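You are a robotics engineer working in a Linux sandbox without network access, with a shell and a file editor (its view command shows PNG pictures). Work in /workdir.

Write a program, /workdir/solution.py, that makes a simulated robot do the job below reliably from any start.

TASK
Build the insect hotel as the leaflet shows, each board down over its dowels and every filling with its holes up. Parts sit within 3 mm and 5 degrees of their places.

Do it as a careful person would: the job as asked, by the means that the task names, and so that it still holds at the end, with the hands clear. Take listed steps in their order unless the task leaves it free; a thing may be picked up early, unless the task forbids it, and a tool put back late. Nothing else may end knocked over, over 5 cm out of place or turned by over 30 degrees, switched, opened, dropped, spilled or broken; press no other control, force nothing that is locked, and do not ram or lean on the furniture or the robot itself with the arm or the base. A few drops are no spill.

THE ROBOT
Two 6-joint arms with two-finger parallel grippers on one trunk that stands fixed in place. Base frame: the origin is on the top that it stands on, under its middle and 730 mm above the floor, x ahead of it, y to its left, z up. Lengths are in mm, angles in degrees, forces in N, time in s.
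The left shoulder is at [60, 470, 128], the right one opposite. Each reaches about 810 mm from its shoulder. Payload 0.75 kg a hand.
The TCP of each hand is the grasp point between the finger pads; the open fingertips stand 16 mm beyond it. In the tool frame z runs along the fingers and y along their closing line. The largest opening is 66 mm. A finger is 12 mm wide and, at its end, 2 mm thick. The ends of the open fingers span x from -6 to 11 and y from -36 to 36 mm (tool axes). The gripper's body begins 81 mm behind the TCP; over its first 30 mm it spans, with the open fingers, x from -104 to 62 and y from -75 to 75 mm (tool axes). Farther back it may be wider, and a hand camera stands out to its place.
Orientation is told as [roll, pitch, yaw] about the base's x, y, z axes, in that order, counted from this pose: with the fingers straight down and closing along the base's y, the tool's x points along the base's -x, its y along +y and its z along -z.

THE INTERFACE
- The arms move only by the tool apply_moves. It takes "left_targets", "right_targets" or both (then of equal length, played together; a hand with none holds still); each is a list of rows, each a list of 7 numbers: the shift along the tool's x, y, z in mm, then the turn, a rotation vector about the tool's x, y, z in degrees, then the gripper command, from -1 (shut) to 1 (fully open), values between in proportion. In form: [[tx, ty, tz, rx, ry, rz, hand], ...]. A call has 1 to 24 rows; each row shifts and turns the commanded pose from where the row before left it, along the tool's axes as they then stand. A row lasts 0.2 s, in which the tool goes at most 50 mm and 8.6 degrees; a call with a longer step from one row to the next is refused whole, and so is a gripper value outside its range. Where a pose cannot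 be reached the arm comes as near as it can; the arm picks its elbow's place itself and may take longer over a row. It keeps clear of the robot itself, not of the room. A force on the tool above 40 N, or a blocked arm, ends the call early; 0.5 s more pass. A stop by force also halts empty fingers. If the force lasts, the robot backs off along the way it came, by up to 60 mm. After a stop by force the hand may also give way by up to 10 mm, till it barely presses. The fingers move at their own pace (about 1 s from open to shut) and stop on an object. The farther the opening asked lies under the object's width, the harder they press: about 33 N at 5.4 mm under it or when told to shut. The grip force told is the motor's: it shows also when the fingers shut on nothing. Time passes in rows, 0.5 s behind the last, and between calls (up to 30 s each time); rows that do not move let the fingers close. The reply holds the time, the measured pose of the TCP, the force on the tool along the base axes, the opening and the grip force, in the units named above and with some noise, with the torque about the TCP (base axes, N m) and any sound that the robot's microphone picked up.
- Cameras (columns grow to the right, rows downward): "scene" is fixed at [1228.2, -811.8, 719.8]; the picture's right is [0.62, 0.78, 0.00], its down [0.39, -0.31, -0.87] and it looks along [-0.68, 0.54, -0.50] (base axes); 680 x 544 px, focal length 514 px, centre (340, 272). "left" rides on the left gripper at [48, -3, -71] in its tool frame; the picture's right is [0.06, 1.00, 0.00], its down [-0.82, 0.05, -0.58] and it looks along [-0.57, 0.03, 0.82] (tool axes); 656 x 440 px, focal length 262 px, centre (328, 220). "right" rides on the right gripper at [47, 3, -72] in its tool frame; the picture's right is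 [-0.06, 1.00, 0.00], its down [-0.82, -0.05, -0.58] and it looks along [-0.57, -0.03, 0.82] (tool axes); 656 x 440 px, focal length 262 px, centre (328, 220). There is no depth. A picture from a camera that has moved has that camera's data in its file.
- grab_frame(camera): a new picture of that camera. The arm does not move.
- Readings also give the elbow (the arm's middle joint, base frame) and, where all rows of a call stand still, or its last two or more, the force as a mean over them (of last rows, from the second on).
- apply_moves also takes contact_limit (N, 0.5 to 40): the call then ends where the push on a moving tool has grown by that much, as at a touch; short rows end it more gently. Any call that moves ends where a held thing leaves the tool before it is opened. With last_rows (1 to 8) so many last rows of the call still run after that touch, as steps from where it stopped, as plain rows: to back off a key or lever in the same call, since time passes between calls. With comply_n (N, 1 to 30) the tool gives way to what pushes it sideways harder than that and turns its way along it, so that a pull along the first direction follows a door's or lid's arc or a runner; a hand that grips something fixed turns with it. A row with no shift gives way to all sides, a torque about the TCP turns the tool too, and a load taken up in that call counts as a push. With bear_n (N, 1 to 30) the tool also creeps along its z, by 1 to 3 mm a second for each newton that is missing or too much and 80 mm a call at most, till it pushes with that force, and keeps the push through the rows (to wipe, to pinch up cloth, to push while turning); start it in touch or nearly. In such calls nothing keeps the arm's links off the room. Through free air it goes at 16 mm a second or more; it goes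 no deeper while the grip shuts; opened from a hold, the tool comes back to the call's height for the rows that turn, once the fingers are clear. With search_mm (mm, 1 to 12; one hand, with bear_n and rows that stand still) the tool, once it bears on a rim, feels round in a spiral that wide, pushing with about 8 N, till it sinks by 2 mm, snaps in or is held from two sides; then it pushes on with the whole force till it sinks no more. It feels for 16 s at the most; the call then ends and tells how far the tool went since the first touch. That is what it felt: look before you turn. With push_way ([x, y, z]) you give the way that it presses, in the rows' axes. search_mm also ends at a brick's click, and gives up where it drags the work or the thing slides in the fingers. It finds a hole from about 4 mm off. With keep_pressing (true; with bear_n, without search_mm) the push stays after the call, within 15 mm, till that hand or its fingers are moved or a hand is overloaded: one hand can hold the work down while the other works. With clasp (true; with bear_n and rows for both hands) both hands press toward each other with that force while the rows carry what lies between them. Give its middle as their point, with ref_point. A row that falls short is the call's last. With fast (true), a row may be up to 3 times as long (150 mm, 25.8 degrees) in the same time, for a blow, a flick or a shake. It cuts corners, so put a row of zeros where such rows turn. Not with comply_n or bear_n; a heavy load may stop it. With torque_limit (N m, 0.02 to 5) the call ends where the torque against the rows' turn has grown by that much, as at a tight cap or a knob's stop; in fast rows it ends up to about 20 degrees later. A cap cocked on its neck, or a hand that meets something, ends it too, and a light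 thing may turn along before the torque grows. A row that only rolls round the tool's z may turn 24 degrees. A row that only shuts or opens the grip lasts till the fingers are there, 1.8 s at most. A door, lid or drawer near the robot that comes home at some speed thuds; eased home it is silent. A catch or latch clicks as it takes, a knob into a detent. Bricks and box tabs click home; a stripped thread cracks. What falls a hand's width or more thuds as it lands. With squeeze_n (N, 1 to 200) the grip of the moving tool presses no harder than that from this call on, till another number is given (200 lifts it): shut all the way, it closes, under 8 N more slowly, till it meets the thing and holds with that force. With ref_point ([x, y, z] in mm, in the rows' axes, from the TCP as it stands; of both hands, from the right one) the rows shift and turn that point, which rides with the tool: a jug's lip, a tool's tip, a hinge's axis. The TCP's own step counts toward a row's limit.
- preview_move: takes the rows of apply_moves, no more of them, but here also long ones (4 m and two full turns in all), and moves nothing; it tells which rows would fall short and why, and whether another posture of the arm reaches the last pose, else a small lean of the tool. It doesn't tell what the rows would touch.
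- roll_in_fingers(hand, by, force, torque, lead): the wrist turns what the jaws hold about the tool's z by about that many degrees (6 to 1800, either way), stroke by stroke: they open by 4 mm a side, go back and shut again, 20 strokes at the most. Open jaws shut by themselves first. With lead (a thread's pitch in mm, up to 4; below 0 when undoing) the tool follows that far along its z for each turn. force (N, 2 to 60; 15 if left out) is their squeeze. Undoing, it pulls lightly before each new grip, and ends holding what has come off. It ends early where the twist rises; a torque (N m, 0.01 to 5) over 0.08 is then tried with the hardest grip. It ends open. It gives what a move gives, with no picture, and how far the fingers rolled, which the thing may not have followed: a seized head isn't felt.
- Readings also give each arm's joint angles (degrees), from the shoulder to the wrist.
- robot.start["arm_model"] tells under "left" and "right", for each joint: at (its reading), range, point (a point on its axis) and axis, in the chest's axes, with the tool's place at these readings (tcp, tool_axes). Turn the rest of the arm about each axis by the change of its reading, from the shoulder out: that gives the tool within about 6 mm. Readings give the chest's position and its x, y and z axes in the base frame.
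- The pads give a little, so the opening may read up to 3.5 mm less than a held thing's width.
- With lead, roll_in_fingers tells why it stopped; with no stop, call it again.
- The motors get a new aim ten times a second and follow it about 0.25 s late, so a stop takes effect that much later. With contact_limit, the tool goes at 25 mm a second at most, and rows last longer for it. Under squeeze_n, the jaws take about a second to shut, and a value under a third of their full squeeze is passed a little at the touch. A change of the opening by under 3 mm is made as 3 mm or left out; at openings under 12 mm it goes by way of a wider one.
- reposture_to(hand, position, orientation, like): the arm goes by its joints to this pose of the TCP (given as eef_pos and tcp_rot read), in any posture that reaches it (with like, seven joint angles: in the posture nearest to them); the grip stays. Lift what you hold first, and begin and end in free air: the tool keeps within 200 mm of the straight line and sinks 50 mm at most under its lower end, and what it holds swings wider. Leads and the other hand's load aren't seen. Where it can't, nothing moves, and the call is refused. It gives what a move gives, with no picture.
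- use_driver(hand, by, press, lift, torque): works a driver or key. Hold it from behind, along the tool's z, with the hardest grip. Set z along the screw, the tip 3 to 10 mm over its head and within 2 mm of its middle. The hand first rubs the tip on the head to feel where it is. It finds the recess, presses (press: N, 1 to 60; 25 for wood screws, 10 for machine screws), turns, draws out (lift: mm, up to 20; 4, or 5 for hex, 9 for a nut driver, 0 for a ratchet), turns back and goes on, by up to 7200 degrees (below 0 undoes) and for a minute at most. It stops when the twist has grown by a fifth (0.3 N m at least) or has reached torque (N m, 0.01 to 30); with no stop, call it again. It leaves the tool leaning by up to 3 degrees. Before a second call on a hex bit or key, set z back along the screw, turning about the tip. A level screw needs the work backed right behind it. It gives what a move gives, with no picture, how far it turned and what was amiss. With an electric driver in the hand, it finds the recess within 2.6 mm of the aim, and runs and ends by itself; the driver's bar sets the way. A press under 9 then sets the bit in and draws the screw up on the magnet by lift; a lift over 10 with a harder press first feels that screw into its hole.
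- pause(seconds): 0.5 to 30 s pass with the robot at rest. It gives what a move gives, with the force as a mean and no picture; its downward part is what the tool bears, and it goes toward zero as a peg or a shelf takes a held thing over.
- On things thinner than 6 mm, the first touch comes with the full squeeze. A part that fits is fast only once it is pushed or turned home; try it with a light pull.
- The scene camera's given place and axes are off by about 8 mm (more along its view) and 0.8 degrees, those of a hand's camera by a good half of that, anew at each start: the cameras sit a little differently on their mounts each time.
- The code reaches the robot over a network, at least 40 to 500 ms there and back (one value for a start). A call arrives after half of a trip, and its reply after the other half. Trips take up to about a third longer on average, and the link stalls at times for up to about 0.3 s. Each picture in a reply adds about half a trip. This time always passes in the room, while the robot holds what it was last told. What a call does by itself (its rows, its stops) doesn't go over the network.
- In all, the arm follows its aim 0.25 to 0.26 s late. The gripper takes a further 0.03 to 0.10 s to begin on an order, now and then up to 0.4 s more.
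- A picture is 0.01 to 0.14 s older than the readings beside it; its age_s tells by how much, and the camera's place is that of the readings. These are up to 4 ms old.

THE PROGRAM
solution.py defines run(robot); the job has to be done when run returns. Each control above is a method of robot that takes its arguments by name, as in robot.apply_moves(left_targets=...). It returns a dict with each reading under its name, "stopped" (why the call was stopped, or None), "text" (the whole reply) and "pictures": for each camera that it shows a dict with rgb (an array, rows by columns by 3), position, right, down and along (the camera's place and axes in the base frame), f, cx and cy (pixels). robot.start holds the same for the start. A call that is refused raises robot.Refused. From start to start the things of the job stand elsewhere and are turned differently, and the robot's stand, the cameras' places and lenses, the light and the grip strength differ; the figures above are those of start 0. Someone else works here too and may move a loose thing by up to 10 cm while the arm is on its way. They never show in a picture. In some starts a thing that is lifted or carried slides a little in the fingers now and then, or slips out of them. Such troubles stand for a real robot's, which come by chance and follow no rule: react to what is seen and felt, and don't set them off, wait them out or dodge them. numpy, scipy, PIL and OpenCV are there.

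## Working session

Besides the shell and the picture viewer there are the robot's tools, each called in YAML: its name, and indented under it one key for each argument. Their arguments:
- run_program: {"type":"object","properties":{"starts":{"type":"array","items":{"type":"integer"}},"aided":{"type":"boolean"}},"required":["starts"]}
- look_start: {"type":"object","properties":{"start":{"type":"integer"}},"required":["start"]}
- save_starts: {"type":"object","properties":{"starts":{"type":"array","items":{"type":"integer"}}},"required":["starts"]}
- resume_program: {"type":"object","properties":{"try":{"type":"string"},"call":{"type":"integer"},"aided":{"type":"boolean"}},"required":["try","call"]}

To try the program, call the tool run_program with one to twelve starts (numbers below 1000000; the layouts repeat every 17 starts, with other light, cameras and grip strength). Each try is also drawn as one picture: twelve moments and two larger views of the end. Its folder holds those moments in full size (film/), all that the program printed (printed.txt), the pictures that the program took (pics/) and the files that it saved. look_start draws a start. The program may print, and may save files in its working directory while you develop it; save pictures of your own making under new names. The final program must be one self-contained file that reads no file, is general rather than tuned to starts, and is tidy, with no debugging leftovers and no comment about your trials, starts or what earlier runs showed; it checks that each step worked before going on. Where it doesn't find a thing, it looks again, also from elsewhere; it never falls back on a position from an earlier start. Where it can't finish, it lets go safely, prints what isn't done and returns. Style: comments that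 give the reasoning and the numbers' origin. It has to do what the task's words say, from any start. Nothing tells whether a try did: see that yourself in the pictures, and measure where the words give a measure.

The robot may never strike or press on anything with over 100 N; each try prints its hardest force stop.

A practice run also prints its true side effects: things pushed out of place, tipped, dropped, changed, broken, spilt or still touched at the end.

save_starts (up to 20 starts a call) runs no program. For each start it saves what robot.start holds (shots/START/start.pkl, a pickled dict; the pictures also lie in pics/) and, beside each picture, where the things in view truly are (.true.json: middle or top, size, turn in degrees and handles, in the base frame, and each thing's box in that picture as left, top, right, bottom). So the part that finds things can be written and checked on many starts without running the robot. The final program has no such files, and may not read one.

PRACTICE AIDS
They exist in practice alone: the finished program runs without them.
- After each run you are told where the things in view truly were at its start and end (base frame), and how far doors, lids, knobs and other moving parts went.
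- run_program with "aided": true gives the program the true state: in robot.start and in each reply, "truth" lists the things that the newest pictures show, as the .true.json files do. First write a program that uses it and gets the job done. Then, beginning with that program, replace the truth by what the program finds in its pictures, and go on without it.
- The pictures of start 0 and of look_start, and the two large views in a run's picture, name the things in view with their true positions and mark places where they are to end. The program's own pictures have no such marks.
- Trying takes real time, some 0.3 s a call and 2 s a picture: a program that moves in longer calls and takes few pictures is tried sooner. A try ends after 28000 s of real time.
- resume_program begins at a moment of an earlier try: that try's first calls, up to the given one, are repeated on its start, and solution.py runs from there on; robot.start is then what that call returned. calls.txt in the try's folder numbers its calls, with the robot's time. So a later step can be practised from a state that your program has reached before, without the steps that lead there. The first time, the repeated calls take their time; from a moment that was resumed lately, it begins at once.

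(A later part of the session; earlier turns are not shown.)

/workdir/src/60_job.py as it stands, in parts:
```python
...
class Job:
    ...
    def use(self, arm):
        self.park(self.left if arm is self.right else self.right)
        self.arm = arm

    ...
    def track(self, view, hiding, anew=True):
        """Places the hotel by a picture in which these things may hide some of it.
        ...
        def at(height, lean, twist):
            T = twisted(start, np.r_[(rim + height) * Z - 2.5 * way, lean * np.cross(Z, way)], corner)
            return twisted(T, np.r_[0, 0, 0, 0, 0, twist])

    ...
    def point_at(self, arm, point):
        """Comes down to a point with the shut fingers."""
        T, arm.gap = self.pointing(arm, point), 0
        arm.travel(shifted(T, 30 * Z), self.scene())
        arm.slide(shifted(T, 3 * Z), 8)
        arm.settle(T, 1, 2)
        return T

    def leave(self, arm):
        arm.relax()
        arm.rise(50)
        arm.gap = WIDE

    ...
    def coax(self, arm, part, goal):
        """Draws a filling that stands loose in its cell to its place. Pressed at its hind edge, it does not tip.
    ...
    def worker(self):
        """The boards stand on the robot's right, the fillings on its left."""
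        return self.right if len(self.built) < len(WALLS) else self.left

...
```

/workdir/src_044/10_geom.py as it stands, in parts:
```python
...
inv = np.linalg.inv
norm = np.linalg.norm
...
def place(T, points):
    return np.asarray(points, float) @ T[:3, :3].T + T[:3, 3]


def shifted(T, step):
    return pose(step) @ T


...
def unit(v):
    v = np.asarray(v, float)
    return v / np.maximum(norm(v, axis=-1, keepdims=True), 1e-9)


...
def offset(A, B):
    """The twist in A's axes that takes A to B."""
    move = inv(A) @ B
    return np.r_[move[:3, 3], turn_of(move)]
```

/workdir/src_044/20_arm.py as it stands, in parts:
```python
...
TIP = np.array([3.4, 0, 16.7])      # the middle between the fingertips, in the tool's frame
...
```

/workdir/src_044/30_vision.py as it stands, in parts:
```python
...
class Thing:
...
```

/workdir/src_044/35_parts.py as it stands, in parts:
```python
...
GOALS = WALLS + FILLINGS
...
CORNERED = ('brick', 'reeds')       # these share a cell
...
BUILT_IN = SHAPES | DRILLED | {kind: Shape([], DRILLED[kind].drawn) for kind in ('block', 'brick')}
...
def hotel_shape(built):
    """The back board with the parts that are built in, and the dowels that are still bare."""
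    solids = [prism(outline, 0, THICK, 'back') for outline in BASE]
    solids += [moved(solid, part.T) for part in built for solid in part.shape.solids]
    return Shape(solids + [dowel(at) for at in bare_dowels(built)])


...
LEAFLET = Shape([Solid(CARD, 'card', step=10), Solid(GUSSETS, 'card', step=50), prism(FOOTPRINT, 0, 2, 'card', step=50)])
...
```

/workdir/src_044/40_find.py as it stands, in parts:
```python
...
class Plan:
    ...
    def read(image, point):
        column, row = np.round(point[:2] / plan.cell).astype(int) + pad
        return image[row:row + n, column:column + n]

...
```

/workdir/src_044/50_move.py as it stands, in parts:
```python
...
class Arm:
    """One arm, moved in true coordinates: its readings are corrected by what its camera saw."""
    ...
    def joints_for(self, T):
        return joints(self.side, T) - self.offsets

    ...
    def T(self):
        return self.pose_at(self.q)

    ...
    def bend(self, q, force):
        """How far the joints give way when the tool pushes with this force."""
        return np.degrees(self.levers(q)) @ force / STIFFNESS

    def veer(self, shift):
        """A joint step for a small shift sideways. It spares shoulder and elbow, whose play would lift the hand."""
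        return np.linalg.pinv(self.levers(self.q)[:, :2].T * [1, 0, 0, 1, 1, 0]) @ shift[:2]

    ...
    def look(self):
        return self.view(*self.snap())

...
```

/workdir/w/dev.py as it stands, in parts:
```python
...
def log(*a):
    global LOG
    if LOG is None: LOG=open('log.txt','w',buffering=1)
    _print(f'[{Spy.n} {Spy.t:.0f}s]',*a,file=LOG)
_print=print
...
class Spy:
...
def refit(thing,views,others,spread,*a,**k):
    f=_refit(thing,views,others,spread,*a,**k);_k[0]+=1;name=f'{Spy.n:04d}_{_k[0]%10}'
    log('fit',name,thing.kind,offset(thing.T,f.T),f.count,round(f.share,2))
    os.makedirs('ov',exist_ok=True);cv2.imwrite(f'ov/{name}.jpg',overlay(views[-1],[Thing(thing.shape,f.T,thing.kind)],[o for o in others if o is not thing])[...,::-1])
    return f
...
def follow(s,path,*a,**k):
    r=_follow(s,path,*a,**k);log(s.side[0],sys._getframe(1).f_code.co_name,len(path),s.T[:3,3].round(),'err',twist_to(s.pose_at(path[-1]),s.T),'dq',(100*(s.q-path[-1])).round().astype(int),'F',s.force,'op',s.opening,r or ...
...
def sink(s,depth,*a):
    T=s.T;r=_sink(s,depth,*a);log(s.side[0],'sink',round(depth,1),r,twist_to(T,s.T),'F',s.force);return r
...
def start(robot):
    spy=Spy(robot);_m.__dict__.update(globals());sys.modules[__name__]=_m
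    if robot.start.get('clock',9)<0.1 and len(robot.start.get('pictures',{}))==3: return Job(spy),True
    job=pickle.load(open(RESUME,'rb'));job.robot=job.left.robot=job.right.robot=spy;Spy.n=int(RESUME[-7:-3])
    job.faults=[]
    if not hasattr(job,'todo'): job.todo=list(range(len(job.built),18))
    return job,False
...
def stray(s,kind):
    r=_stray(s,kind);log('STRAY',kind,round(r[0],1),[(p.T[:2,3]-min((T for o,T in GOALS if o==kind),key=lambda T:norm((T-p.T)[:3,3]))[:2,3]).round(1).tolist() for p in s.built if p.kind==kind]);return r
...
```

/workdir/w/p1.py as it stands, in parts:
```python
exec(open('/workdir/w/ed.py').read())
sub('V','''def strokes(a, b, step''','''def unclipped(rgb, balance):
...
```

```bash
cd /workdir; sed -n 490,660p src/60_job.py; cat w/dev.py
```

```text
            lower = arm.joints_for(self.holding(arm, goal, (lift - 2) * Z))
            if arm.clearance(lower, [self.hotel], arm.opening + 10) <= 0.5:
                break
            lift -= 2
        # Bricks and reeds are pushed against their walls, to leave room for the next.
        corner = np.sign(goal[:3, 3] - 33 * np.sign(goal[:3, 3])) * [1, 1, 0] * (kind in CORNERED)
        if corner.any():
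            arm.slide(self.holding(arm, goal, (lift + 12) * Z - corner), 6, tie=0)
        way = self.hotel.T[:3, :3] @ corner
        path = arm.line(arm.T, self.holding(arm, goal, (lift - 1.5) * Z), 6)
        arm.follow(path + arm.veer(1.5 * way), rest=2, tie=0, push=0.2 * way)
        self.let_go(arm)
        arm.rise(55)
        arm.gap = WIDE
        self.lost = self.middle()
        if not self.check(arm, Thing(SHAPES[kind], goal, kind), 0.5):
            raise Trouble(f'the {kind} is not in its place')

    def side_views(self, arm, target, distance, things, angle):
        """Two views of a point, from either side so that heights tell."""
        views = []
        for swing in (angle, -angle):
            T = arm.vantage(target, distance, things, swing, 18)
            if T is not None:
                arm.travel(T, things)
                views.append(arm.look())
        return views

    def look_into(self, arm, point, distance, hiding, angle=55):
        """Side views of a point of the hotel, posed in its frame."""
        others = [Thing(part.shape, self.hotel.T @ part.T) for part in hiding]
        views = self.side_views(arm, place(self.hotel.T, point), distance, self.scene() + others, angle)
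        for view in views:
            self.track(view, [Thing(part.shape, self.hotel.T @ part.T) for part in hiding])
            view.T = inv(self.hotel.T) @ view.T
        return views

    def measure(self, part, views):
        """Fits a part that is in the hotel; gives the fit, how far the part stands proud, and where it does."""
        rest = Thing(hotel_shape([other for other in self.built if other is not part]), np.eye(4))
        fit = refit(Thing(BUILT_IN[part.kind], part.T, part.kind), views, [rest], (1.5, 1.5, 5, 1, 1, 1.5), 2,
                    0.4 * bool(BUILT_IN[part.kind].solids))
        top = place(fit.T, SHAPES[part.kind].foot * 0.6 + SIZES[part.kind][2] * Z)
        proud = top[:, 2] - THICK - SIZES[part.kind][2]
        return fit, proud.max(), place(self.hotel.T, top[proud > proud.max() - 1.5].mean(0))

    def check(self, arm, part, share):
        """Tells whether at least this share of a part shows in its place; if so, sees that it sits and counts it as built."""
        # The log's dark bark hardly shows against the shade in the gable.
        share *= 0.65 if part.kind == 'log' else 1
        for push in (5, 12, 20, None):
            for distance, angle in ((170, 55), (135, 25)):
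                fit, proud, point = self.measure(part, self.look_into(arm, place(part.T, 50 * Z), distance, [part], angle))
                off = (place(fit.T, 35 * Z) - place(part.T, 35 * Z)) * [1, 1, 0]
                if fit.share > share + 0.05 and fit.count > 20 and norm(off) < 6:
                    break
            if fit.share < share or fit.count < 20:
                return False
            if proud < 2 and norm(off) < 6:
                break
            found = Thing(part.shape, self.hotel.T @ fit.T, part.kind)
            if push is None or norm(off) > 6 and part.kind not in CORNERED + ROUND:
                self.loose.append(found)
                self.lost = None
                raise Trouble(f'the {part.kind} does not sit')
            if norm(off) > 6:
                self.coax(arm, found, part.T)
            else:
                self.poke(arm, point + 10 * Z, -10 * Z, -push * Z)
        if part.kind not in BOARDS:
            part.T = flat(*place(fit.T, 40 * Z)[:2], bearing(fit.T[:, 0]), THICK)
        self.built.append(part)
        self.todo.pop(0)
        self.hotel.shape, self.lost = hotel_shape(self.built), None
        return True

    def pointing(self, arm, point):
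        """A tool pose in which the shut fingertips are at this point and the hand is clear of the hotel."""
        options = [(swing, tilt) for swing in range(-90, 91, 30) for tilt in range(0, 50, 5)]
        poses = np.array([tool(point, arm.heading(point) + swing, tilt) for swing, tilt in options])
        costs = arm.strain(poses) + arm.strain(shifted(poses, 30 * Z)) + abs(np.array(options)) @ (0.05, 0.2)
        costs += self.jitter(len(costs))
        for n in np.flatnonzero(np.isfinite(costs)):
            q = arm.joints_for(poses[n])
            costs[n] += 20 * max(4 - arm.clearance(q, self.scene(), 0), 0)
            costs[n] += np.inf if arm.clearances(q, [self.leaflet, POST], 0)[1:].min() < 10 else 0
        if np.isinf(costs).all():
            raise Trouble('the fingertips cannot get there')
        return poses[costs.argmin()]

    def point_at(self, arm, point):
        """Comes down to a point with the shut fingers."""
        T, arm.gap = self.pointing(arm, point), 0
        arm.travel(shifted(T, 30 * Z), self.scene())
        arm.slide(shifted(T, 3 * Z), 8)
        arm.settle(T, 1, 2)
        return T

    def leave(self, arm):
        arm.relax()
        arm.rise(50)
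        arm.gap = WIDE

    def poke(self, arm, point, step, push):
        """From a point, the shut fingers go on by a step, pushing with a force."""
        T = self.point_at(arm, point)
        arm.follow(arm.line(arm.T, shifted(T, step), 5), rest=4, tie=0, push=push)
        self.leave(arm)

    def coax(self, arm, part, goal):
        """Draws a filling that stands loose in its cell to its place. Pressed at its hind edge, it does not tip.

        It goes with the fingertips, so the pull on the soft arm is raised little by little till they have come far enough.
        """
        top = place(part.T, 50 * Z)
        way = (place(self.hotel.T @ goal, 50 * Z) - top) * [1, 1, 0]
        self.point_at(arm, top - 8 * unit(way) + 2 * Z)
        arm.sink(7)
        end, push = shifted(arm.T, way), -3 * Z
        for _ in range(40):
            rest = (place(end, TIP) - place(arm.T, TIP)) * [1, 1, 0]
            if rest @ unit(way) < 0.4:
                break
            push = push + 0.1 * unit(rest)
            arm.follow([arm.joints_for(shifted(end, min(0.6 + 0.15 * norm(rest), norm(rest)) * unit(rest) - rest))], tie=0, push=push)
        self.leave(arm)

    def stray(self, kind):
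        """Of the round fillings of a kind that are built in, the one that is farthest off: how far, itself and its goal."""
        parts, found = [part for part in self.built if part.kind == kind], []
        centre = np.mean([place(part.T, 50 * Z) for part in parts], 0)
        views = self.look_into(self.arm, centre, 150, [], 35 + wrap(13 * self.failures, 30))
        for part in parts:
            goal = min((T for other, T in GOALS if other == kind), key=lambda T: norm((T - part.T)[:3, 3]))
            rest = Thing(hotel_shape([other for other in self.built if other is not part]), np.eye(4))
            # It is known to sit, so only its shift is sought.
            fit = refit(Thing(BUILT_IN[kind], goal), views, [rest], (1.5, 1.5, 0.3, 0.2, 0.2, 0.2), 2.5)
            if fit.share > 0.4 and fit.count > 20:
                part.T = flat(*place(fit.T, 50 * Z)[:2], 0, THICK)
            found.append((norm((part.T - goal)[:3, 3]), part, goal))
        self.hotel.shape = hotel_shape(self.built)
        return max(found, key=lambda f: f[0])

    def true_up(self, kind):
        """Reeds and log have more room than the 3 mm that are allowed; tells whether they are well within these."""
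        self.use(self.worker())
        off, part, goal = self.stray(kind)
        # The pictures tell it to about 0.4 mm.
        if off < min(1.9 + 0.1 * self.failures, 2.6):
            return True
        if self.failures > 12:
            self.faults.append(f'the {kind} stays {off:.1f} mm off its place')
            return True
        self.coax(self.arm, Thing(part.shape, self.hotel.T @ part.T), goal)
        self.failures += 1
        return False

    def inspect(self):
        """Looks the finished hotel over and presses down what has come up; tells whether all sits."""
        self.use(self.worker())
        views = self.look_into(self.arm, MIDDLE + 50 * Z, 200, [])
        for part in self.built:
            fit, proud, point = self.measure(part, views)
            if fit.share > 0.6 and proud > 2.5:
                self.poke(self.arm, point + 10 * Z, -10 * Z, -12 * Z)
                return False
        return True

    # --- Dragging ---

    def drag(self, thing, path, handles):

# ===== dev harness =====
import pickle,sys,types,os,time
np.set_printoptions(suppress=True,precision=1,linewidth=190)
_m=types.ModuleType(__name__);_m.__dict__.update(globals());sys.modules[__name__]=_m
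LOG=None
def log(*a):
    global LOG
    if LOG is None: LOG=open('log.txt','w',buffering=1)
    _print(f'[{Spy.n} {Spy.t:.0f}s]',*a,file=LOG)
_print=print
NT=[0]
def print(*a):
    log('>>',*a);_print(*a,f'[{Spy.n}]')
    if str(a[0]).startswith('Setback'):
        NT[0]+=1;e=sys.exc_info()[1]
        if not isinstance(e,Trouble):
            import traceback;_print(traceback.format_exc()[-700:])
    if NT[0]>=MAXT: NT[0]=-999;raise Halt()
class Halt(Exception): pass
VERBOSE=False
class Spy:
    n=0;t=0;over=False;last=None;said=set()
    def __init__(s,r): s.r=r;s.start=r.start;s.Refused=r.Refused
    def __getattr__(s,name):
        def f(**k):
            Spy.last=r=getattr(s.r,name)(**k);Spy.n+=1;Spy.t=r.get('clock',Spy.t)
            if Spy.t>globals().get("TMAX",4200) and not Spy.over: Spy.over=True;raise Halt()
            extra=[l for l in r['text'].split('\n') if not l.startswith(('left_','right_','clock','chest','taken')) and 'joints allow' not in l and l not in Spy.said];Spy.said.update(l for l in extra if 'hardest' in l)
            if r.get('stopped') or extra: log('TEXT',r.get('stopped'),extra)
            return r
        return f
    def __reduce__(s): return (int,())
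_m.Spy=Spy
def overlay(v,things,others=()):
    im=np.clip(v.rgb,0,255).astype('u1').copy()
    for t in things:
        P,uv,ac,ch=v.marks(t,[o for o in [*things,*others] if o is not t],True)
        if len(P):
            d,ok=v.seek(uv,ac,ch,2,0.4);ok=ok>.8
            for u,g in zip(uv,ok&(abs(d)<1)): cv2.circle(im,tuple((u*16).round().astype(int)),12,(0,255,0) if g else (255,0,255),-1,cv2.LINE_AA,4)
    return im
_refit=refit;_k=[0]
def refit(thing,views,others,spread,*a,**k):
    f=_refit(thing,views,others,spread,*a,**k);_k[0]+=1;name=f'{Spy.n:04d}_{_k[0]%10}'
    log('fit',name,thing.kind,offset(thing.T,f.T),f.count,round(f.share,2))
    os.makedirs('ov',exist_ok=True);cv2.imwrite(f'ov/{name}.jpg',overlay(views[-1],[Thing(thing.shape,f.T,thing.kind)],[o for o in others if o is not thing])[...,::-1])
    return f
_follow=Arm.follow
def follow(s,path,*a,**k):
    r=_follow(s,path,*a,**k);log(s.side[0],sys._getframe(1).f_code.co_name,len(path),s.T[:3,3].round(),'err',twist_to(s.pose_at(path[-1]),s.T),'dq',(100*(s.q-path[-1])).round().astype(int),'F',s.force,'op',s.opening,r or '');return r
Arm.follow=follow
SHOTS=[]
_view=Arm.view
def _snap(s,_o=Arm.snap):
    r=_o(s);SHOTS.append((Spy.n,s.side,r[1].copy(),r[2],s.pose_at(r[1]),s.mount.copy(),s.balance.copy()));pickle.dump(SHOTS,open('shots.pk','wb'));return r
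Arm.snap=_snap
_sink=Arm.sink
def sink(s,depth,*a):
    T=s.T;r=_sink(s,depth,*a);log(s.side[0],'sink',round(depth,1),r,twist_to(T,s.T),'F',s.force);return r
Arm.sink=sink
_grip=Arm.grip
def grip(s,gap,**k): _grip(s,gap,**k);log(s.side[0],'grip',round(gap,1),s.opening)
Arm.grip=grip
_persist=Job.persist
def persist(s,step):
    log('STEP',getattr(step,'__name__','true_up'),len(s.built));_persist(s,step);save(s)
    if getattr(step,'__name__','')=='explore': _print('found',len(s.loose),dict(s.missing(SIZES)),len(s.mats))
    if len(s.built)>=globals().get('UPTO',99): raise Halt()
Job.persist=persist
_take=Job.take
def take(s,arm,part,g,k):
    G=GRIPS[part.kind];log('TAKE',part.kind,part.T[:3,3],part.T[:3,2],'grip',g,place(G.T[g],TIP),'way',(part.T@G.T[g])[:3,2],'skew',SKEWS[k],'fam',G.family[g]);_take(s,arm,part,g,k)
Job.take=take
_aim=Job.aim
def aim(s,arm,*a,**k):
    r=_aim(s,arm,*a,**k);kind,goal=GOALS[s.todo[0]];P=inv(s.hotel.T)@arm.T@arm.held.T
    log('AIM foot',P[:3,3]-goal[:3,3],'up',np.degrees(P[:2,2]),'yaw',round(wrap(bearing(P[:,0])-bearing(goal[:,0]),90),1),'max',round(r,1));return r
Job.aim=aim
_measure=Job.measure
def measure(s,part,views):
    r=_measure(s,part,views);log('RESULT',sys._getframe(1).f_code.co_name,part.kind,offset(part.T,r[0].T),round(r[1],1),round(r[0].share,2));return r
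Job.measure=measure
_hw=hole_worth
def hole_worth(*a):
    r=_hw(*a)
    if sys._getframe(1).f_code.co_name=='aim': log('holes',a[0].kind,r)
    return r
def save(job):
    pickle.dump(job,open(f'ck{Spy.n:04d}.pk','wb'));log('CHECKPOINT',Spy.n)
def start(robot):
    spy=Spy(robot);_m.__dict__.update(globals());sys.modules[__name__]=_m
    if robot.start.get('clock',9)<0.1 and len(robot.start.get('pictures',{}))==3: return Job(spy),True
    job=pickle.load(open(RESUME,'rb'));job.robot=job.left.robot=job.right.robot=spy;Spy.n=int(RESUME[-7:-3])
    job.faults=[]
    if not hasattr(job,'todo'): job.todo=list(range(len(job.built),18))
    return job,False
if not hasattr(Thing,'faint'): Thing.faint=False
_stray=Job.stray
def stray(s,kind):
    r=_stray(s,kind);log('STRAY',kind,round(r[0],1),[(p.T[:2,3]-min((T for o,T in GOALS if o==kind),key=lambda T:norm((T-p.T)[:3,3]))[:2,3]).round(1).tolist() for p in s.built if p.kind==kind]);return r
Job.stray=stray
```

```bash
cd /workdir; cat src/35_parts.py; grep -n "def track" -A22 src/60_job.py; grep -n "^def refit" -A50 src/30_vision.py src/40_find.py | cut -d- -f3- | cut -c1-140; sed -n 455,490p src/60_job.py; cat w/mk.sh
```

```text
# ---------------------------------------------------------------------------------------------
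# The kit. Sizes were measured on the parts; each shape has its origin in the middle of its foot.
# The hotel's frame lies under the middle cross board, on the bench, with y towards the gable.
# ---------------------------------------------------------------------------------------------

THICK = 12.0            # of all boards; the dowels stand as high again
MAT = 9.0               # the height of the two mats on which the parts stand
RACK, TRAY = rectangle(256, 286), rectangle(256, 256)
BOARDS = {'side': (131.4, 55, 'pine'), 'cross': (118, 55, 'pine'), 'divider': (52, 55, 'pine'),
          'ceiling': (144, 55, 'red'), 'long roof': (130.2, 64, 'green'), 'short roof': (117.5, 64, 'green')}
# The leaflet's steps 2 to 6, in their order: the places of the boards.
WALLS = [*[('side', flat(x, -6, 90, THICK)) for x in (-66, 66)],
         *[('cross', flat(0, y, 0, THICK)) for y in (-66, 0)],
         *[('divider', flat(0, y, 90, THICK)) for y in (-33, 33)],
         ('ceiling', flat(0, 66, 0, THICK)),
         ('long roof', flat(-41.7, 111.9, 45, THICK)), ('short roof', flat(46.25, 107.35, -45, THICK))]
# Steps 7 to 10. The four cells are 54 mm square; the log has 2 mm to spare all round in the gable.
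FILLINGS = [*[('block', flat(x, x, 0, THICK)) for x in (-33, 33)],
            *[('brick', flat(-33, 33 + y, 0, THICK)) for y in (13.5, -13.5)],
            *[('reeds', flat(33 + x, -33 + y, 0, THICK)) for x in (-13.5, 13.5) for y in (-13.5, 13.5)],
            ('log', flat(0, 102.5, 0, THICK))]
GOALS = WALLS + FILLINGS
BETWEEN = ('cross', 'divider', 'block', 'brick', 'reeds', 'log')       # these go in between walls
CORNERED = ('brick', 'reeds')       # these share a cell
BASE = [[(-79.4, -77.8), (79.4, -77.8), (79.4, 69.5), (-79.4, 69.5)],
        [(-79.9, 52), (79.9, 52), (97.6, 69.5), (0, 167.4), (-97.6, 69.5)]]
BASE_OUTLINE = np.array([BASE[0][0], BASE[0][1], *BASE[1][1:], BASE[1][0]])
MIDDLE = np.array([0, 32, 0])       # of the smallest circle round the back board


def dowels(kind, T):
    """A board's two dowels stand 13 mm from its ends."""
    return place(T, np.outer([-1, 1], X) * (BOARDS[kind][0] / 2 - 13))[:, :2]


def dowel(at):
    rings = ((3.1, THICK), (3.1, 21.7), (1.9, 2 * THICK))
    return Solid([(*p, z) for r, z in rings for p in circle(r, 12, at)], 'pine')


def grid(xs, ys, z):
    return [(x, y, z) for x in xs for y in ys]


SIZES = {kind: np.array([length, THICK, height]) for kind, (length, height, _) in BOARDS.items()}
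SIZES.update(block=np.array([53.0, 53, 50]), brick=np.array([53.0, 26, 50]),
             reeds=np.array([26.0, 26, 50]), log=np.array([57.0, 57, 50]))
ROUND = ('reeds', 'log')
SHAPES = {kind: Shape([prism(rectangle(length, THICK), 0, height, paint, step=3)],
                      holes=np.c_[dowels(kind, np.eye(4)), [0, 0]])
          for kind, (length, height, paint) in BOARDS.items()}
SHAPES.update(
    block=Shape([prism(rectangle(53, 53), 0, 50, 'block', step=3)], holes=grid((-16.5, 0, 16.5), (-16.5, 0, 16.5), 50)),
    brick=Shape([prism(rectangle(53, 26), 0, 50, 'brick', step=3)], holes=grid((-18.2, -6.1, 6.1, 18.2), (-5.5, 5.5), 50)),
    reeds=Shape([prism(circle(13, 20), 0, 50, 'sleeve', top='cane', step=3)]),
    # The log's bark is 2 mm thick, so its bright top is a little smaller than the log.
    log=Shape([Solid([(*p, z) for r, z in ((28.5, 0.7), (28.5, 47.5), (26.3, 50)) for p in circle(r, 32)],
                     'bark', 'grain', 3.5)], holes=[(0, 0, 50)]))


def drilled(kind, radii):
    """A filling with the rims of its holes, which show from near by."""
    shape = SHAPES[kind]
    holes = [50 * Z] if kind in ROUND else shape.holes
    return Shape(shape.solids, [(hole + radius * np.r_[way, 0], np.cross(Z, np.r_[way, 0]), Z, (0.05, 0.1, -0.4))
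                                for hole, radius in zip(holes, radii) for way in circle(1, 8)], shape.holes)


def shaded(kind):
    """A board in the fingers: the hand's shade makes its top darker than its sides.

    Its short edges tell how it has swung, so they get as many marks as the long ones.
    """
    length, height, paint = BOARDS[kind]
    solid = prism(rectangle(length, THICK), 0, height, paint, step=5, least=10)
    solid.tints = solid.tints - np.outer(solid.planes[:, 2] > 0.5, 0.18 * Z)
    return Shape([solid])


DRILLED = dict(block=drilled('block', [3, 4, 3, 4, 4, 4, 3, 4, 3]), brick=drilled('brick', [2.7] * 8),
               reeds=drilled('reeds', [3]), log=drilled('log', [3.7]))
IN_HAND = {kind: shaded(kind) for kind in BOARDS} | DRILLED
# In its cell the outline of a block or brick is not to be told from the rims of the walls, but its holes are.
BUILT_IN = SHAPES | DRILLED | {kind: Shape([], DRILLED[kind].drawn) for kind in ('block', 'brick')}


def moved(solid, T):
    copy = Solid.__new__(Solid)
    copy.points, copy.centre = place(T, solid.points), place(T, solid.centre)
    copy.radius, copy.tints = solid.radius, solid.tints
    normals = solid.planes[:, :3] @ T[:3, :3].T
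    copy.planes = np.c_[normals, solid.planes[:, 3] - normals @ T[:3, 3]]
    copy.edges = solid.edges @ T[:3, :3].T + np.outer([1, 0, 0, 0], T[:3, 3])
    return copy


def bare_dowels(built):
    return [at for kind, T in WALLS[len(built):] for at in dowels(kind, T)]


def hotel_shape(built):
    """The back board with the parts that are built in, and the dowels that are still bare."""
    solids = [prism(outline, 0, THICK, 'back') for outline in BASE]
    solids += [moved(solid, part.T) for part in built for solid in part.shape.solids]
    return Shape(solids + [dowel(at) for at in bare_dowels(built)])


BARE = hotel_shape([])
# The leaflet is a 420 x 300 mm card that leans back by 30 degrees on two gussets, over a flap on the bench.
LEAN = rot('Y', -30) @ Z
CARD = [y * Y + h * LEAN + t * (rot('Y', -30) @ X) for y in (-210, 210) for h in (0, 300) for t in (0, -3)]
FOOTPRINT = rectangle(190, 420) - [95, 0]
GUSSETS = [p + y * Y for p in (-3 * X, -180 * X, 234 * LEAN) for y in (-127, 127)]
LEAFLET = Shape([Solid(CARD, 'card', step=10), Solid(GUSSETS, 'card', step=50), prism(FOOTPRINT, 0, 2, 'card', step=50)])

# A finger, with y counted from its inner face: the three straight edges that its camera sees
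# against the room, and two hulls that cover all of it.
FINGER_EDGES = [[(8.33, 2.19, 16.73), (16.85, 17.83, -22.92)], [(-1.43, 0, 16.68), (8.22, 0, 16.56)],
                [(-18.04, 4.25, -33.96), (-1.33, 0, 16.86)]]
FINGER_HULLS = [[(8.3, 0, 16.7), (8.3, 2.2, 16.7), (-1.4, 0, 16.8), (-1.4, 2.2, 16.8), (20, 4.4, -39),
                 (20, 23.5, -37), (-23.5, 5.5, -50), (-20, 24, -50)],
                [(20, 4.4, -39), (23, 28, -40), (21, 34, -52), (12, 95, -56), (-40, 95, -50), (-40, 5.5, -56)]]


def both_fingers(points, gap):
    return [(np.array(points) + gap / 2 * Y) * (1, side, 1) for side in (1, -1)]


def finger_edges(gap):
    drawn = []
    for edge in FINGER_EDGES:
        for side, ends in zip((1, -1), both_fingers(edge, gap)):
            drawn += [(p, d, unit(MOUNT['left'][:3, 3] - p), side * np.array([0.05, 0.08, 0.3]))
                      for p, d in strokes(*ends, 2.0)]
    return Shape([], drawn)


class Stance:
    """A way in which a part rests: the patch of it that shows from above, and the poses that look so."""

    def __init__(self, kind, R):
        size, solid = SIZES[kind], SHAPES[kind].solids[0]
        length, width, height = abs(R @ size)
        self.kind, self.upright = kind, R[2, 2] > 0.5
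        self.outline, self.height, self.period = rectangle(length, width), height, 180
        self.tint = solid.tints[(solid.planes[:, :3] @ R[2]).argmax()]
        if kind in ROUND and self.upright:
            self.outline, self.period = circle(length / 2, 12), 1
        elif kind in ROUND:
            self.height = height / 2
        rest = pose(height / 2 * Z - R @ (size[2] / 2 * Z), R)
        if self.upright:
            self.rests = [rest, pose(height * Z, rot('X', 180))]
        else:
            step = 360 if kind in ROUND else 90 if kind == 'block' else 180
            self.rests = [rest @ flat(0, 0, yaw) for yaw in range(0, 360, step)]


def flips(kind):
    """The poses, in a part's own frame, at which it looks nearly the same but for its holes."""
    size, turns = SIZES[kind], [rot('X', 180), *(rot(axis, angle) for axis in 'XY' for angle in (90, -90))]
    middle = pose(size[2] / 2 * Z)
    return [middle @ pose(R=R) @ inv(middle) for R in turns if abs(abs(R @ size) - size).max() < 4]


STANCES = [Stance(kind, R) for kind, size in SIZES.items()
           for R in [np.eye(3), rot('YZ', (90, 90)), rot('Y', 90)][:2 if size[0] == size[1] else 3]]
356:    def track(self, view, hiding, anew=True):
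357-        """Places the hotel by a picture in which these things may hide some of it.
358-
359-        While the arm keeps its posture, the hotel can only slide; that helps where little of it shows.
360-        """
361-        things = self.scene() + hiding
362-        fit = refit(self.hotel, [view], things, (2, 2, 1.5, 0.4, 0.4, 0.7) if anew else (1.5, 1.5, 0.12, 0.06, 0.06, 0.6))
363-        if fit.share < 0.6:
364-            other = hunt(self.hotel, view, things)
365-            if other.share * min(other.count, fit.count) > (fit.share + 0.08) * fit.count:
366-                fit = other
367-        if fit.share < 0.3:
368-            raise Trouble('the hotel is not where it was')
369-        self.hotel.T = fit.T
370-
371-    def aim(self, arm, touched=False, anew=False):
372-        """Measures the held part and the hotel in one picture; gives the height of the part's foot over the floor."""
373-        view, part, seen = self.watch(arm, 1 if touched or anew else 0.2)
374-        if not seen:
375-            raise Trouble(f'the {part.kind} does not show in the fingers as it should')
376-        if anew:
377-            options = [np.eye(4), *flips(part.kind)]
378-            holes = np.array([hole_worth(Thing(SHAPES[part.kind], part.T @ flip), [view], []) for flip in options])
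src/40_find.py:369:def refit(thing, views, others, spread, wide=3, doubt=0.0):
    """Fits a thing near to where it is expected, without being caught by the first edges that it meets."""
    others = [o for o in others if o is not thing]
    fits = [Fit(Thing(thing.shape, T), views, others, spread, (4, 2.5, 2), doubt=doubt)
            for T in [thing.T, *scan(thing, views, others, spread, wide, doubt)]]
    return max(fits, key=lambda fit: fit.worth - surprise(offset(thing.T, fit.T), spread))


def hunt(thing, view, others):
    """Fits a large thing that may have been pushed some way across the bench."""
    others = [o for o in others if o is not thing]
    tints = cv2.GaussianBlur(tint(view.rgb), (0, 0), 2)
    shifts = np.pad(Plan((0, 0), 130, 5).xy.reshape(-1, 1, 2), ((0, 0), (0, 0), (0, 1)))
    found = []
    for yaw in range(-60, 61, 4):
        T = twisted(thing.T, np.r_[0, 0, 0, 0, 0, yaw], place(thing.T, thing.shape.solids[0].centre))
        points, _, across, change = (part[::3] for part in view.marks(Thing(thing.shape, T), []))
        uv, depth = view.project(place(T, points) + shifts)
        if len(points):
            step = ((sample(tints, uv + 3 * across) - sample(tints, uv - 3 * across)) * unit(change)).sum(2)
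            score = (np.clip(step, -0.15, 0.15) * view.shows(uv, depth)).sum(1)
            found.append((score.max(), shifted(T, shifts[score.argmax(), 0])))
    guesses = [thing.T] + [T for _, T in sorted(found, key=lambda f: -f[0])[:4]]
    fits = [Fit(Thing(thing.shape, T), [view], others, (8, 8, 3, 0.7, 0.7, 4), (10, 6, 3, 2)) for T in guesses]
    return max(fits, key=lambda fit: fit.share * min(fit.count, 150))
            arm.relax()
        return False

    def start_in(self, arm, goal):
        """Lowers the held part past its neighbours' rims, and a board then over its dowels; tells whether it went."""
        kind, lift = arm.held.kind, let_go_height(arm.held.kind)
        hover = arm.above(self.holding(arm, goal, lift * Z), 86 - lift)
        # From a little further back the camera sees much more of the hotel.
        back = shifted(hover, -45 * unit(hover[:3, 0] * [-1, -1, 0]))
        arm.travel(back if arm.reaches(back) else hover, self.scene())
        self.aim(arm, anew=True)
        end = self.holding(arm, goal, lift * Z)
        if not arm.reaches(end, 7) or arm.clearance(arm.joints_for(end), [self.hotel], arm.opening + 8) < -1.5:
            raise Trouble(f'the {kind} has slid too far in the fingers')
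        arm.follow(arm.line(arm.T, arm.above(end, 78 - lift), 20), rest=0)
        aside, rim = self.entry(kind, goal)
        if kind in BETWEEN:
            passed = self.lean_in(arm, goal, rim)
        else:
            passed = not rim or self.peck(arm, shifted(goal, aside), rim + 3, 42)
        return passed and (kind not in BOARDS or self.peck(arm, goal, THICK + 3, 3))

    def insert(self, arm, goal):
        """Puts the held part into the hotel. What won't go in is lifted out and measured afresh."""
        kind = arm.held.kind
        for _ in range(3):
            if self.start_in(arm, goal):
                break
            arm.relax()
            arm.rise(max(95 - (arm.T @ arm.held.T)[2, 3], 1))
        else:
            raise Trouble(f'the {kind} does not go in')
        lift = let_go_height(kind)
        # It is let go as low as the opening fingers find room.
        while lift:
            lower = arm.joints_for(self.holding(arm, goal, (lift - 2) * Z))
#!/bin/bash
# mk.sh experiment.py [checkpoint] [upto]
cd /workdir; cat src/*.py w/dev.py $1 > solution.py; echo "RESUME='/workdir/$2';UPTO=${3:-99};MAXT=${4:-2}" >> solution.py; python3 -m py_compile solution.py && echo ok
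```

```bash
cd /workdir; cat > w/e9.py <<'EOF'
def run(robot):
    job,new=start(robot);job.leaflet.shape=LEAFLET;job.failures=0;arm=job.left;job.use(arm)
    def watch(part,goal,first):
        view=arm.look();job.track(view,[],first);view.T=inv(job.hotel.T)@view.T
        rest=Thing(hotel_shape([o for o in job.built if o is not part]),np.eye(4))
        fit=refit(Thing(BUILT_IN[part.kind],part.T),[view],[rest],(1.5,1.5,.2,.2,.2,.2),2.5)
        return (place(fit.T,50*Z)-place(goal,50*Z))[:2],place(inv(job.hotel.T)@arm.T,TIP)-goal[:3,3],round(fit.share,2)
    try:
      for kind,k,target,press in [('log',17,(-3,0),3),('log',17,(3,0),8),('reeds',16,(-3,-3),4),('reeds',15,(2,-3),8)]:
        job.stray(kind);part=job.built[k];goal=min((T for o,T in GOALS if o==kind),key=lambda T:norm((T-part.T)[:3,3]))
        _print(kind,(part.T-goal)[:2,3],'->',target,press)
        top=place(job.hotel.T@part.T,50*Z);way=unit((place(job.hotel.T@shifted(goal,(*target,0)),50*Z)-top)*[1,1,0])
        job.point_at(arm,top-8*way+2*Z);_print(' before',*watch(part,goal,True),arm.T[:3,2]*10)
        arm.sink(7);T0=arm.T;_print(' sunk',*watch(part,goal,False))
        for i in range(1,9):
            arm.follow([arm.joints_for(shifted(T0,1.2*i*way))],tie=0,push=-press*Z+0.15*i*way)
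            _print('  ',i,(place(arm.T,TIP)-place(T0,TIP))@job.hotel.T[:3,:3],*watch(part,goal,False),arm.force)
        job.leave(arm);job.stray(kind);_print(' after',(part.T-goal)[:2,3])
    except Trouble as e: _print('T',e)
EOF
bash w/mk.sh w/e9.py runs/042_start344/ck0911.pk 99 8
```

```text
ok
```

resume_program:
  try: "042_start344"
  call: 911

```text
start 344: the program ran to its end; ended at 2050 s after 134 calls; force stops 0; side effects: none; picture: runs/046_start344/film.png
truly, at the start (base frame, mm): hotel back board middle [403.0, -2.0, 12.0], turned -29.0 degrees; hotel side board middle [179.0, -266.0, 37.0], turned 43.0 degrees; hotel side board middle [65.0, -144.0, 37.0], turned 43.0 degrees; hotel cross board middle [122.0, -205.0, 37.0], turned 43.0 degrees; hotel cross board middle [237.0, -327.0, 37.0], turned 43.0 degrees; hotel divider middle [288.0, -189.0, 37.0], turned 43.0 degrees; hotel divider middle [213.0, -109.0, 37.0], turned 43.0 degrees; hotel ceiling board middle [151.0, -235.0, 37.0], turned 43.0 degrees; long roof board middle [93.0, -174.0, 41.0], turned 43.0 degrees; short roof board middle [208.0, -297.0, 41.0], turned 43.0 degrees; drilled nest block middle [657.0, 74.0, 34.0], turned -133.0 degrees; drilled nest block middle [674.0, 321.0, 34.0], turned -83.0 degrees; clay nest brick middle [715.0, 226.0, 34.0], turned -70.0 degrees; clay nest brick middle [574.0, 317.0, 34.0], turned -96.0 degrees; reed bundle middle [704.0, 140.0, 34.0], turned -177.0 degrees; reed bundle middle [541.0, 163.0, 34.0], turned -175.0 degrees
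truly, at the end (base frame, mm): hotel back board middle [380.0, -46.0, 12.0], turned -124.0 degrees; hotel side board middle [301.0, -73.0, 40.0], turned 146.0 degrees; hotel side board middle [374.0, 38.0, 40.0], turned -34.0 degrees; hotel cross board middle [287.0, 15.0, 40.0], turned 56.0 degrees; hotel cross board middle [343.0, -21.0, 40.0], turned 56.0 degrees; hotel divider middle [315.0, -3.0, 40.0], turned 146.0 degrees; hotel divider middle [370.0, -39.0, 40.0], turned 147.0 degrees; hotel ceiling board middle [397.0, -57.0, 40.0], turned 56.0 degrees; long roof board middle [459.0, -49.0, 44.0], turned 101.0 degrees; short roof board middle [406.0, -119.0, 44.0], turned 11.0 degrees; drilled nest block middle [334.0, 26.0, 37.0], turned 146.0 degrees; drilled nest block middle [352.0, -67.0, 37.0], turned -124.0 degrees; clay nest brick middle [377.0, -4.0, 37.0], turned -123.0 degrees; clay nest brick middle [399.0, -18.0, 37.0], turned -123.0 degrees; reed bundle middle [293.0, -11.0, 37.0], turned 104.0 degrees; reed bundle middle [315.0, -29.0, 37.0], turned 152.0 degrees
[-11.6   1.9  -0.2] [2.2 0.8] [-3.1 -0.3 53.3] 0.69 [-0.2 -1.8  0.5]
   6 [-13.9   2.4  -0. ] [2.  0.7] [-4.6  0.1 53.3] 0.75 [ 4.2 -6.3  1. ]
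   7 [-14.3   2.4  -0.1] [1.9 0.6] [-4.9  0.1 53.2] 0.74 [  5.4 -10.8   4.7]
   8 [-15.    2.6  -0. ] [2.  0.7] [-6.   0.3 53.3] 0.73 [ 3.3 -7.   2.1]
 after [ 1.4 -0.1]
log [ 1.3 -0.1] -> (3, 0) 8
 before [2.2 1.7] [-5.1 -1.3 52.6] 0.65 [ 2.4 -3.5 -9. ]
 sunk [2.  0.9] [-5.2 -1.  52.6] 0.46
   1 [-1.3 -1.4  0.5] [ 1.1 -0.8] [-6.3 -2.8 53. ] 0.32 [ 6.6 -9.  15.8]
   2 [-1.7 -3.5  0.6] [0.8 0.2] [-6.7 -4.5 53.1] 0.36 [-1.3  6.8 10.5]
   3 [-0.2 -2.3  0.2] [ 1.7 -0.4] [-5.2 -3.2 52.5] 0.54 [ 4.8 -0.7 14.2]
   4 [ 0.8 -1.8 -0. ] [ 2.6 -0.1] [-4.4 -3.  52.5] 0.68 [-4.8 14.6 12.2]
   5 [ 1.5 -2.2  0.2] [ 3.3 -0.3] [-3.6 -3.2 52.4] 0.58 [-1.7 10.3 11.3]
   6 [ 5.2 -1.8 -0.1] [ 4.6 -0.6] [ 0.1 -2.9 52.5] 0.59 [-4.4 14.4 11.7]
   7 [ 6.6 -1.8  0.1] [ 5.1 -0.9] [ 1.4 -3.2 52.5] 0.58 [-2.8 12.7 11.9]
   8 [ 9.3 -2.7  0.2] [ 5.5 -1.5] [ 3.7 -3.7 52.5] 0.58 [-3.  13.1 13.4]
 after [ 5.  -2.7]
reeds [-1.  2.] -> (-3, -3) 4
 before [-0.4  2.4] [ 1.5  7.4 50.2] 0.45 [  0.   0. -10.]
 sunk [-0.2  2.6] [ 1.6  7.8 49.9] 0.64
   1 [-1.1 -0.4  0.2] [-0.4  2.2] [ 0.9  7.3 50.2] 0.65 [  5.3 -11.6   5.6]
   2 [-2.1 -2.7 -0.1] [-0.2  0.8] [-0.3  4.8 50.2] 0.8 [  6.6 -12.1   5.5]
   3 [-4.2 -3.4  0.4] [-0.5  2.3] [-2.4  4.3 50.6] 0.46 [-1.7  1.8  5.4]
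   4 [-4.2 -6.7 -0. ] [-0.1  1. ] [-2.4  1.1 50.2] 0.87 [  6.7 -10.9   5.2]
   5 [-3.8 -6.   0. ] [-0.2  1.2] [-2.1  1.8 50.2] 0.87 [-3.   9.6  5.2]
   6 [-4.5 -9.6  0.8] [-0.9  0.8] [-2.6 -1.9 51. ] 0.62 [  6.3 -11.4   4.8]
   7 [-4.9 -8.6  0.3] [-0.3 -0.2] [-2.8 -0.7 50.5] 0.86 [-2.4  6.6  5.1]
   8 [-4.4 -8.6  0.1] [-1.7  1.2] [-2.6 -0.7 50.3] 0.78 [-0.5  1.6  4.7]
 after [-0.4  0. ]
reeds [0.7 1.2] -> (2, -3) 8
 before [0.6 2.6] [-1.8  6.6 52.7] 0.57 [  0.4  -0.8 -10. ]
 sunk [0.6 2.6] [-1.9  6.6 50.5] 0.48
   1 [ 0.  -0.2 -0.1] [0.6 2.5] [-1.9  6.5 50.5] 0.47 [ 0.2 -1.4 17.5]
   2 [-1.1 -1.6  0.2] [-0.6  1.2] [-3.   4.9 50.7] 0.63 [ 5.8 -9.3  7.9]
   3 [ 0.1 -4.3  0.5] [0.9 1.2] [-1.7  2.3 51. ] 0.24 [ 7.1 -9.4 10.5]
   4 [ 0.2 -3.   0. ] [1.1 1.4] [-1.8  3.8 50.6] 0.5 [-0.4  8.9 12.1]
   5 [ 0.2 -7.   0.8] [ 0.8 -0.4] [-1.7 -0.2 51.1] 0.38 [ 6.  -9.  10.4]
   6 [ 0.8 -5.6  0.1] [1.3 0.6] [-1.2  1.2 50.6] 0.41 [-0.1 10.2 12.3]
   7 [  3.  -10.3   0.5] [0.9 0.4] [ 0.9 -3.6 50.5] 0.44 [ 7.  -9.4 10. ]
   8 [ 3.6 -9.6  0.2] [1.3 1.3] [ 1.4 -2.9 50.4] 0.45 [-1.9 10.8 12.2]
 after [ 0.2 -0.5]
```

```bash
cd /workdir; cat > /tmp/ed1.py <<'EOF'
exec(open('/workdir/w/ed.py').read())
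s=open('/workdir/src/60_job.py').read()
a=s.index('        top = place(part.T, 50 * Z)\n        way = (place(self.hotel.T @ goal');b=s.index('    def stray(')
s=s[:a]+'''        top = place(part.T, 50 * Z)
        way = (place(self.hotel.T @ goal, 50 * Z) - top) * [1, 1, 0]
        self.point_at(arm, top - 8 * unit(way) + 2 * Z)
        arm.sink(7)
        arm.send([arm.aim + arm.bend(arm.q, -3 * Z)])
        # The fingertips slip a little, and bricks and reeds have walls to stop at.
        end = place(arm.T, TIP) + way + (3 if part.kind in CORNERED else 0) * unit(way)
        for _ in range(60):
            rest = (end - place(arm.T, TIP)) * [1, 1, 0]
            if rest @ unit(way) < 0.3:
                break
            arm.send([arm.aim + arm.veer(0.5 * unit(rest)) + arm.bend(arm.q, 0.06 * unit(rest))])
        self.leave(arm)

'''+s[b:]
s=s.replace("self.coax(self.arm, Thing(part.shape, self.hotel.T @ part.T), goal)","self.coax(self.arm, Thing(part.shape, self.hotel.T @ part.T, kind), goal)")
open('/workdir/src/60_job.py','w').write(s)
EOF
python3 /tmp/ed1.py
cat > w/e8.py <<'EOF'
_send=Arm.send
def send(s,aims,**k):
    _send(s,aims,**k)
    if sys._getframe(1).f_code.co_name=='coax': log('coax',place(s.T,TIP),s.force)
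Arm.send=send
def run(robot):
    job,new=start(robot);job.leaflet.shape=LEAFLET;job.failures=0;arm=job.worker();job.use(arm)
    try:
      off,part,goal=job.stray('log')
      for target in [(0,0),(3.5,-1.4),(0,0),(0,2.6),(0,0),(-3.5,-1.4),(0,0)]:
        before=(part.T-goal)[:2,3];n=Spy.n
        job.coax(arm,Thing(part.shape,job.hotel.T@part.T,'log'),shifted(goal,(*target,0)));n=Spy.n-n;H=job.hotel.T
        off,part,goal=job.stray('log');_print('log',before,'->',target,(part.T-goal)[:2,3],n,offset(H,job.hotel.T)[[0,1,5]])
      job.stray('reeds')
      for k in (13,16):
        part=job.built[k];goal=min((T for o,T in GOALS if o=='reeds'),key=lambda T:norm((T-part.T)[:3,3]));c=np.sign(goal[:3,3]-(33,-33,12))
        for target in (-2.2*c,0*c):
          before=(part.T-goal)[:2,3];n=Spy.n
          job.coax(arm,Thing(part.shape,job.hotel.T@part.T,'reeds'),shifted(goal,target));n=Spy.n-n
          job.stray('reeds');_print('reeds',before,'->',target[:2],(part.T-goal)[:2,3],n)
    except Trouble as e: _print('T',e)
EOF
bash w/mk.sh w/e8.py runs/042_start344/ck0911.pk 99 8
```

```text
ok
```

resume_program:
  try: "042_start344"
  call: 911

```text
start 344: the program ran to its end; ended at 2204 s after 268 calls; force stops 0; side effects: none; picture: runs/047_start344/film.png
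truly, at the start (base frame, mm): hotel back board middle [403.0, -2.0, 12.0], turned -29.0 degrees; hotel side board middle [179.0, -266.0, 37.0], turned 43.0 degrees; hotel side board middle [65.0, -144.0, 37.0], turned 43.0 degrees; hotel cross board middle [122.0, -205.0, 37.0], turned 43.0 degrees; hotel cross board middle [237.0, -327.0, 37.0], turned 43.0 degrees; hotel divider middle [288.0, -189.0, 37.0], turned 43.0 degrees; hotel divider middle [213.0, -109.0, 37.0], turned 43.0 degrees; hotel ceiling board middle [151.0, -235.0, 37.0], turned 43.0 degrees; long roof board middle [93.0, -174.0, 41.0], turned 43.0 degrees; short roof board middle [208.0, -297.0, 41.0], turned 43.0 degrees; drilled nest block middle [657.0, 74.0, 34.0], turned -133.0 degrees; drilled nest block middle [674.0, 321.0, 34.0], turned -83.0 degrees; clay nest brick middle [715.0, 226.0, 34.0], turned -70.0 degrees; clay nest brick middle [574.0, 317.0, 34.0], turned -96.0 degrees; reed bundle middle [704.0, 140.0, 34.0], turned -177.0 degrees; reed bundle middle [541.0, 163.0, 34.0], turned -175.0 degrees
truly, at the end (base frame, mm): hotel back board middle [381.0, -45.0, 12.0], turned -123.0 degrees; hotel side board middle [302.0, -72.0, 40.0], turned 147.0 degrees; hotel side board middle [375.0, 39.0, 40.0], turned -33.0 degrees; hotel cross board middle [288.0, 16.0, 40.0], turned 57.0 degrees; hotel cross board middle [344.0, -20.0, 40.0], turned 57.0 degrees; hotel divider middle [316.0, -2.0, 40.0], turned 146.0 degrees; hotel divider middle [371.0, -38.0, 40.0], turned 147.0 degrees; hotel ceiling board middle [399.0, -56.0, 40.0], turned 57.0 degrees; long roof board middle [460.0, -47.0, 44.0], turned 102.0 degrees; short roof board middle [407.0, -118.0, 44.0],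 turned 12.0 degrees; drilled nest block middle [334.0, 26.0, 37.0], turned 147.0 degrees; drilled nest block middle [353.0, -66.0, 37.0], turned -123.0 degrees; clay nest brick middle [378.0, -3.0, 37.0], turned -123.0 degrees; clay nest brick middle [400.0, -17.0, 37.0], turned -123.0 degrees; reed bundle middle [293.0, -11.0, 37.0], turned 108.0 degrees; reed bundle middle [317.0, -26.0, 37.0], turned 156.0 degrees
log [ 3.2 -1. ] -> (0, 0) [0.6 0.1] 25 [-0.2 -0.3  0. ]
log [0.6 0.1] -> (3.5, -1.4) [ 0.8 -0. ] 20 [ 0.1  0.1 -0.1]
log [ 0.8 -0. ] -> (0, 0) [0.8 0. ] 13 [-0.  -0.1  0. ]
log [0.8 0. ] -> (0, 2.6) [0.7 0.9] 16 [0.  0.4 0. ]
log [0.7 0.9] -> (0, 0) [0.5 0.1] 12 [-0.  -0.1 -0. ]
log [0.5 0.1] -> (-3.5, -1.4) [-0.6 -0.4] 26 [-0.3 -0.1  0.2]
log [-0.6 -0.4] -> (0, 0) [-0.2  0.3] 16 [-0.  -0.1 -0.1]
reeds [1.3 1.1] -> [-2.2 -2.2] [1.3 1.1] 23
reeds [1.3 1.1] -> [0. 0.] [1.3 1.1] 17
reeds [-0.6  0.7] -> [2.2 2.2] [0.5 2.1] 26
reeds [0.5 2.1] -> [-0. -0.] [ 0.5 -0.1] 22
```

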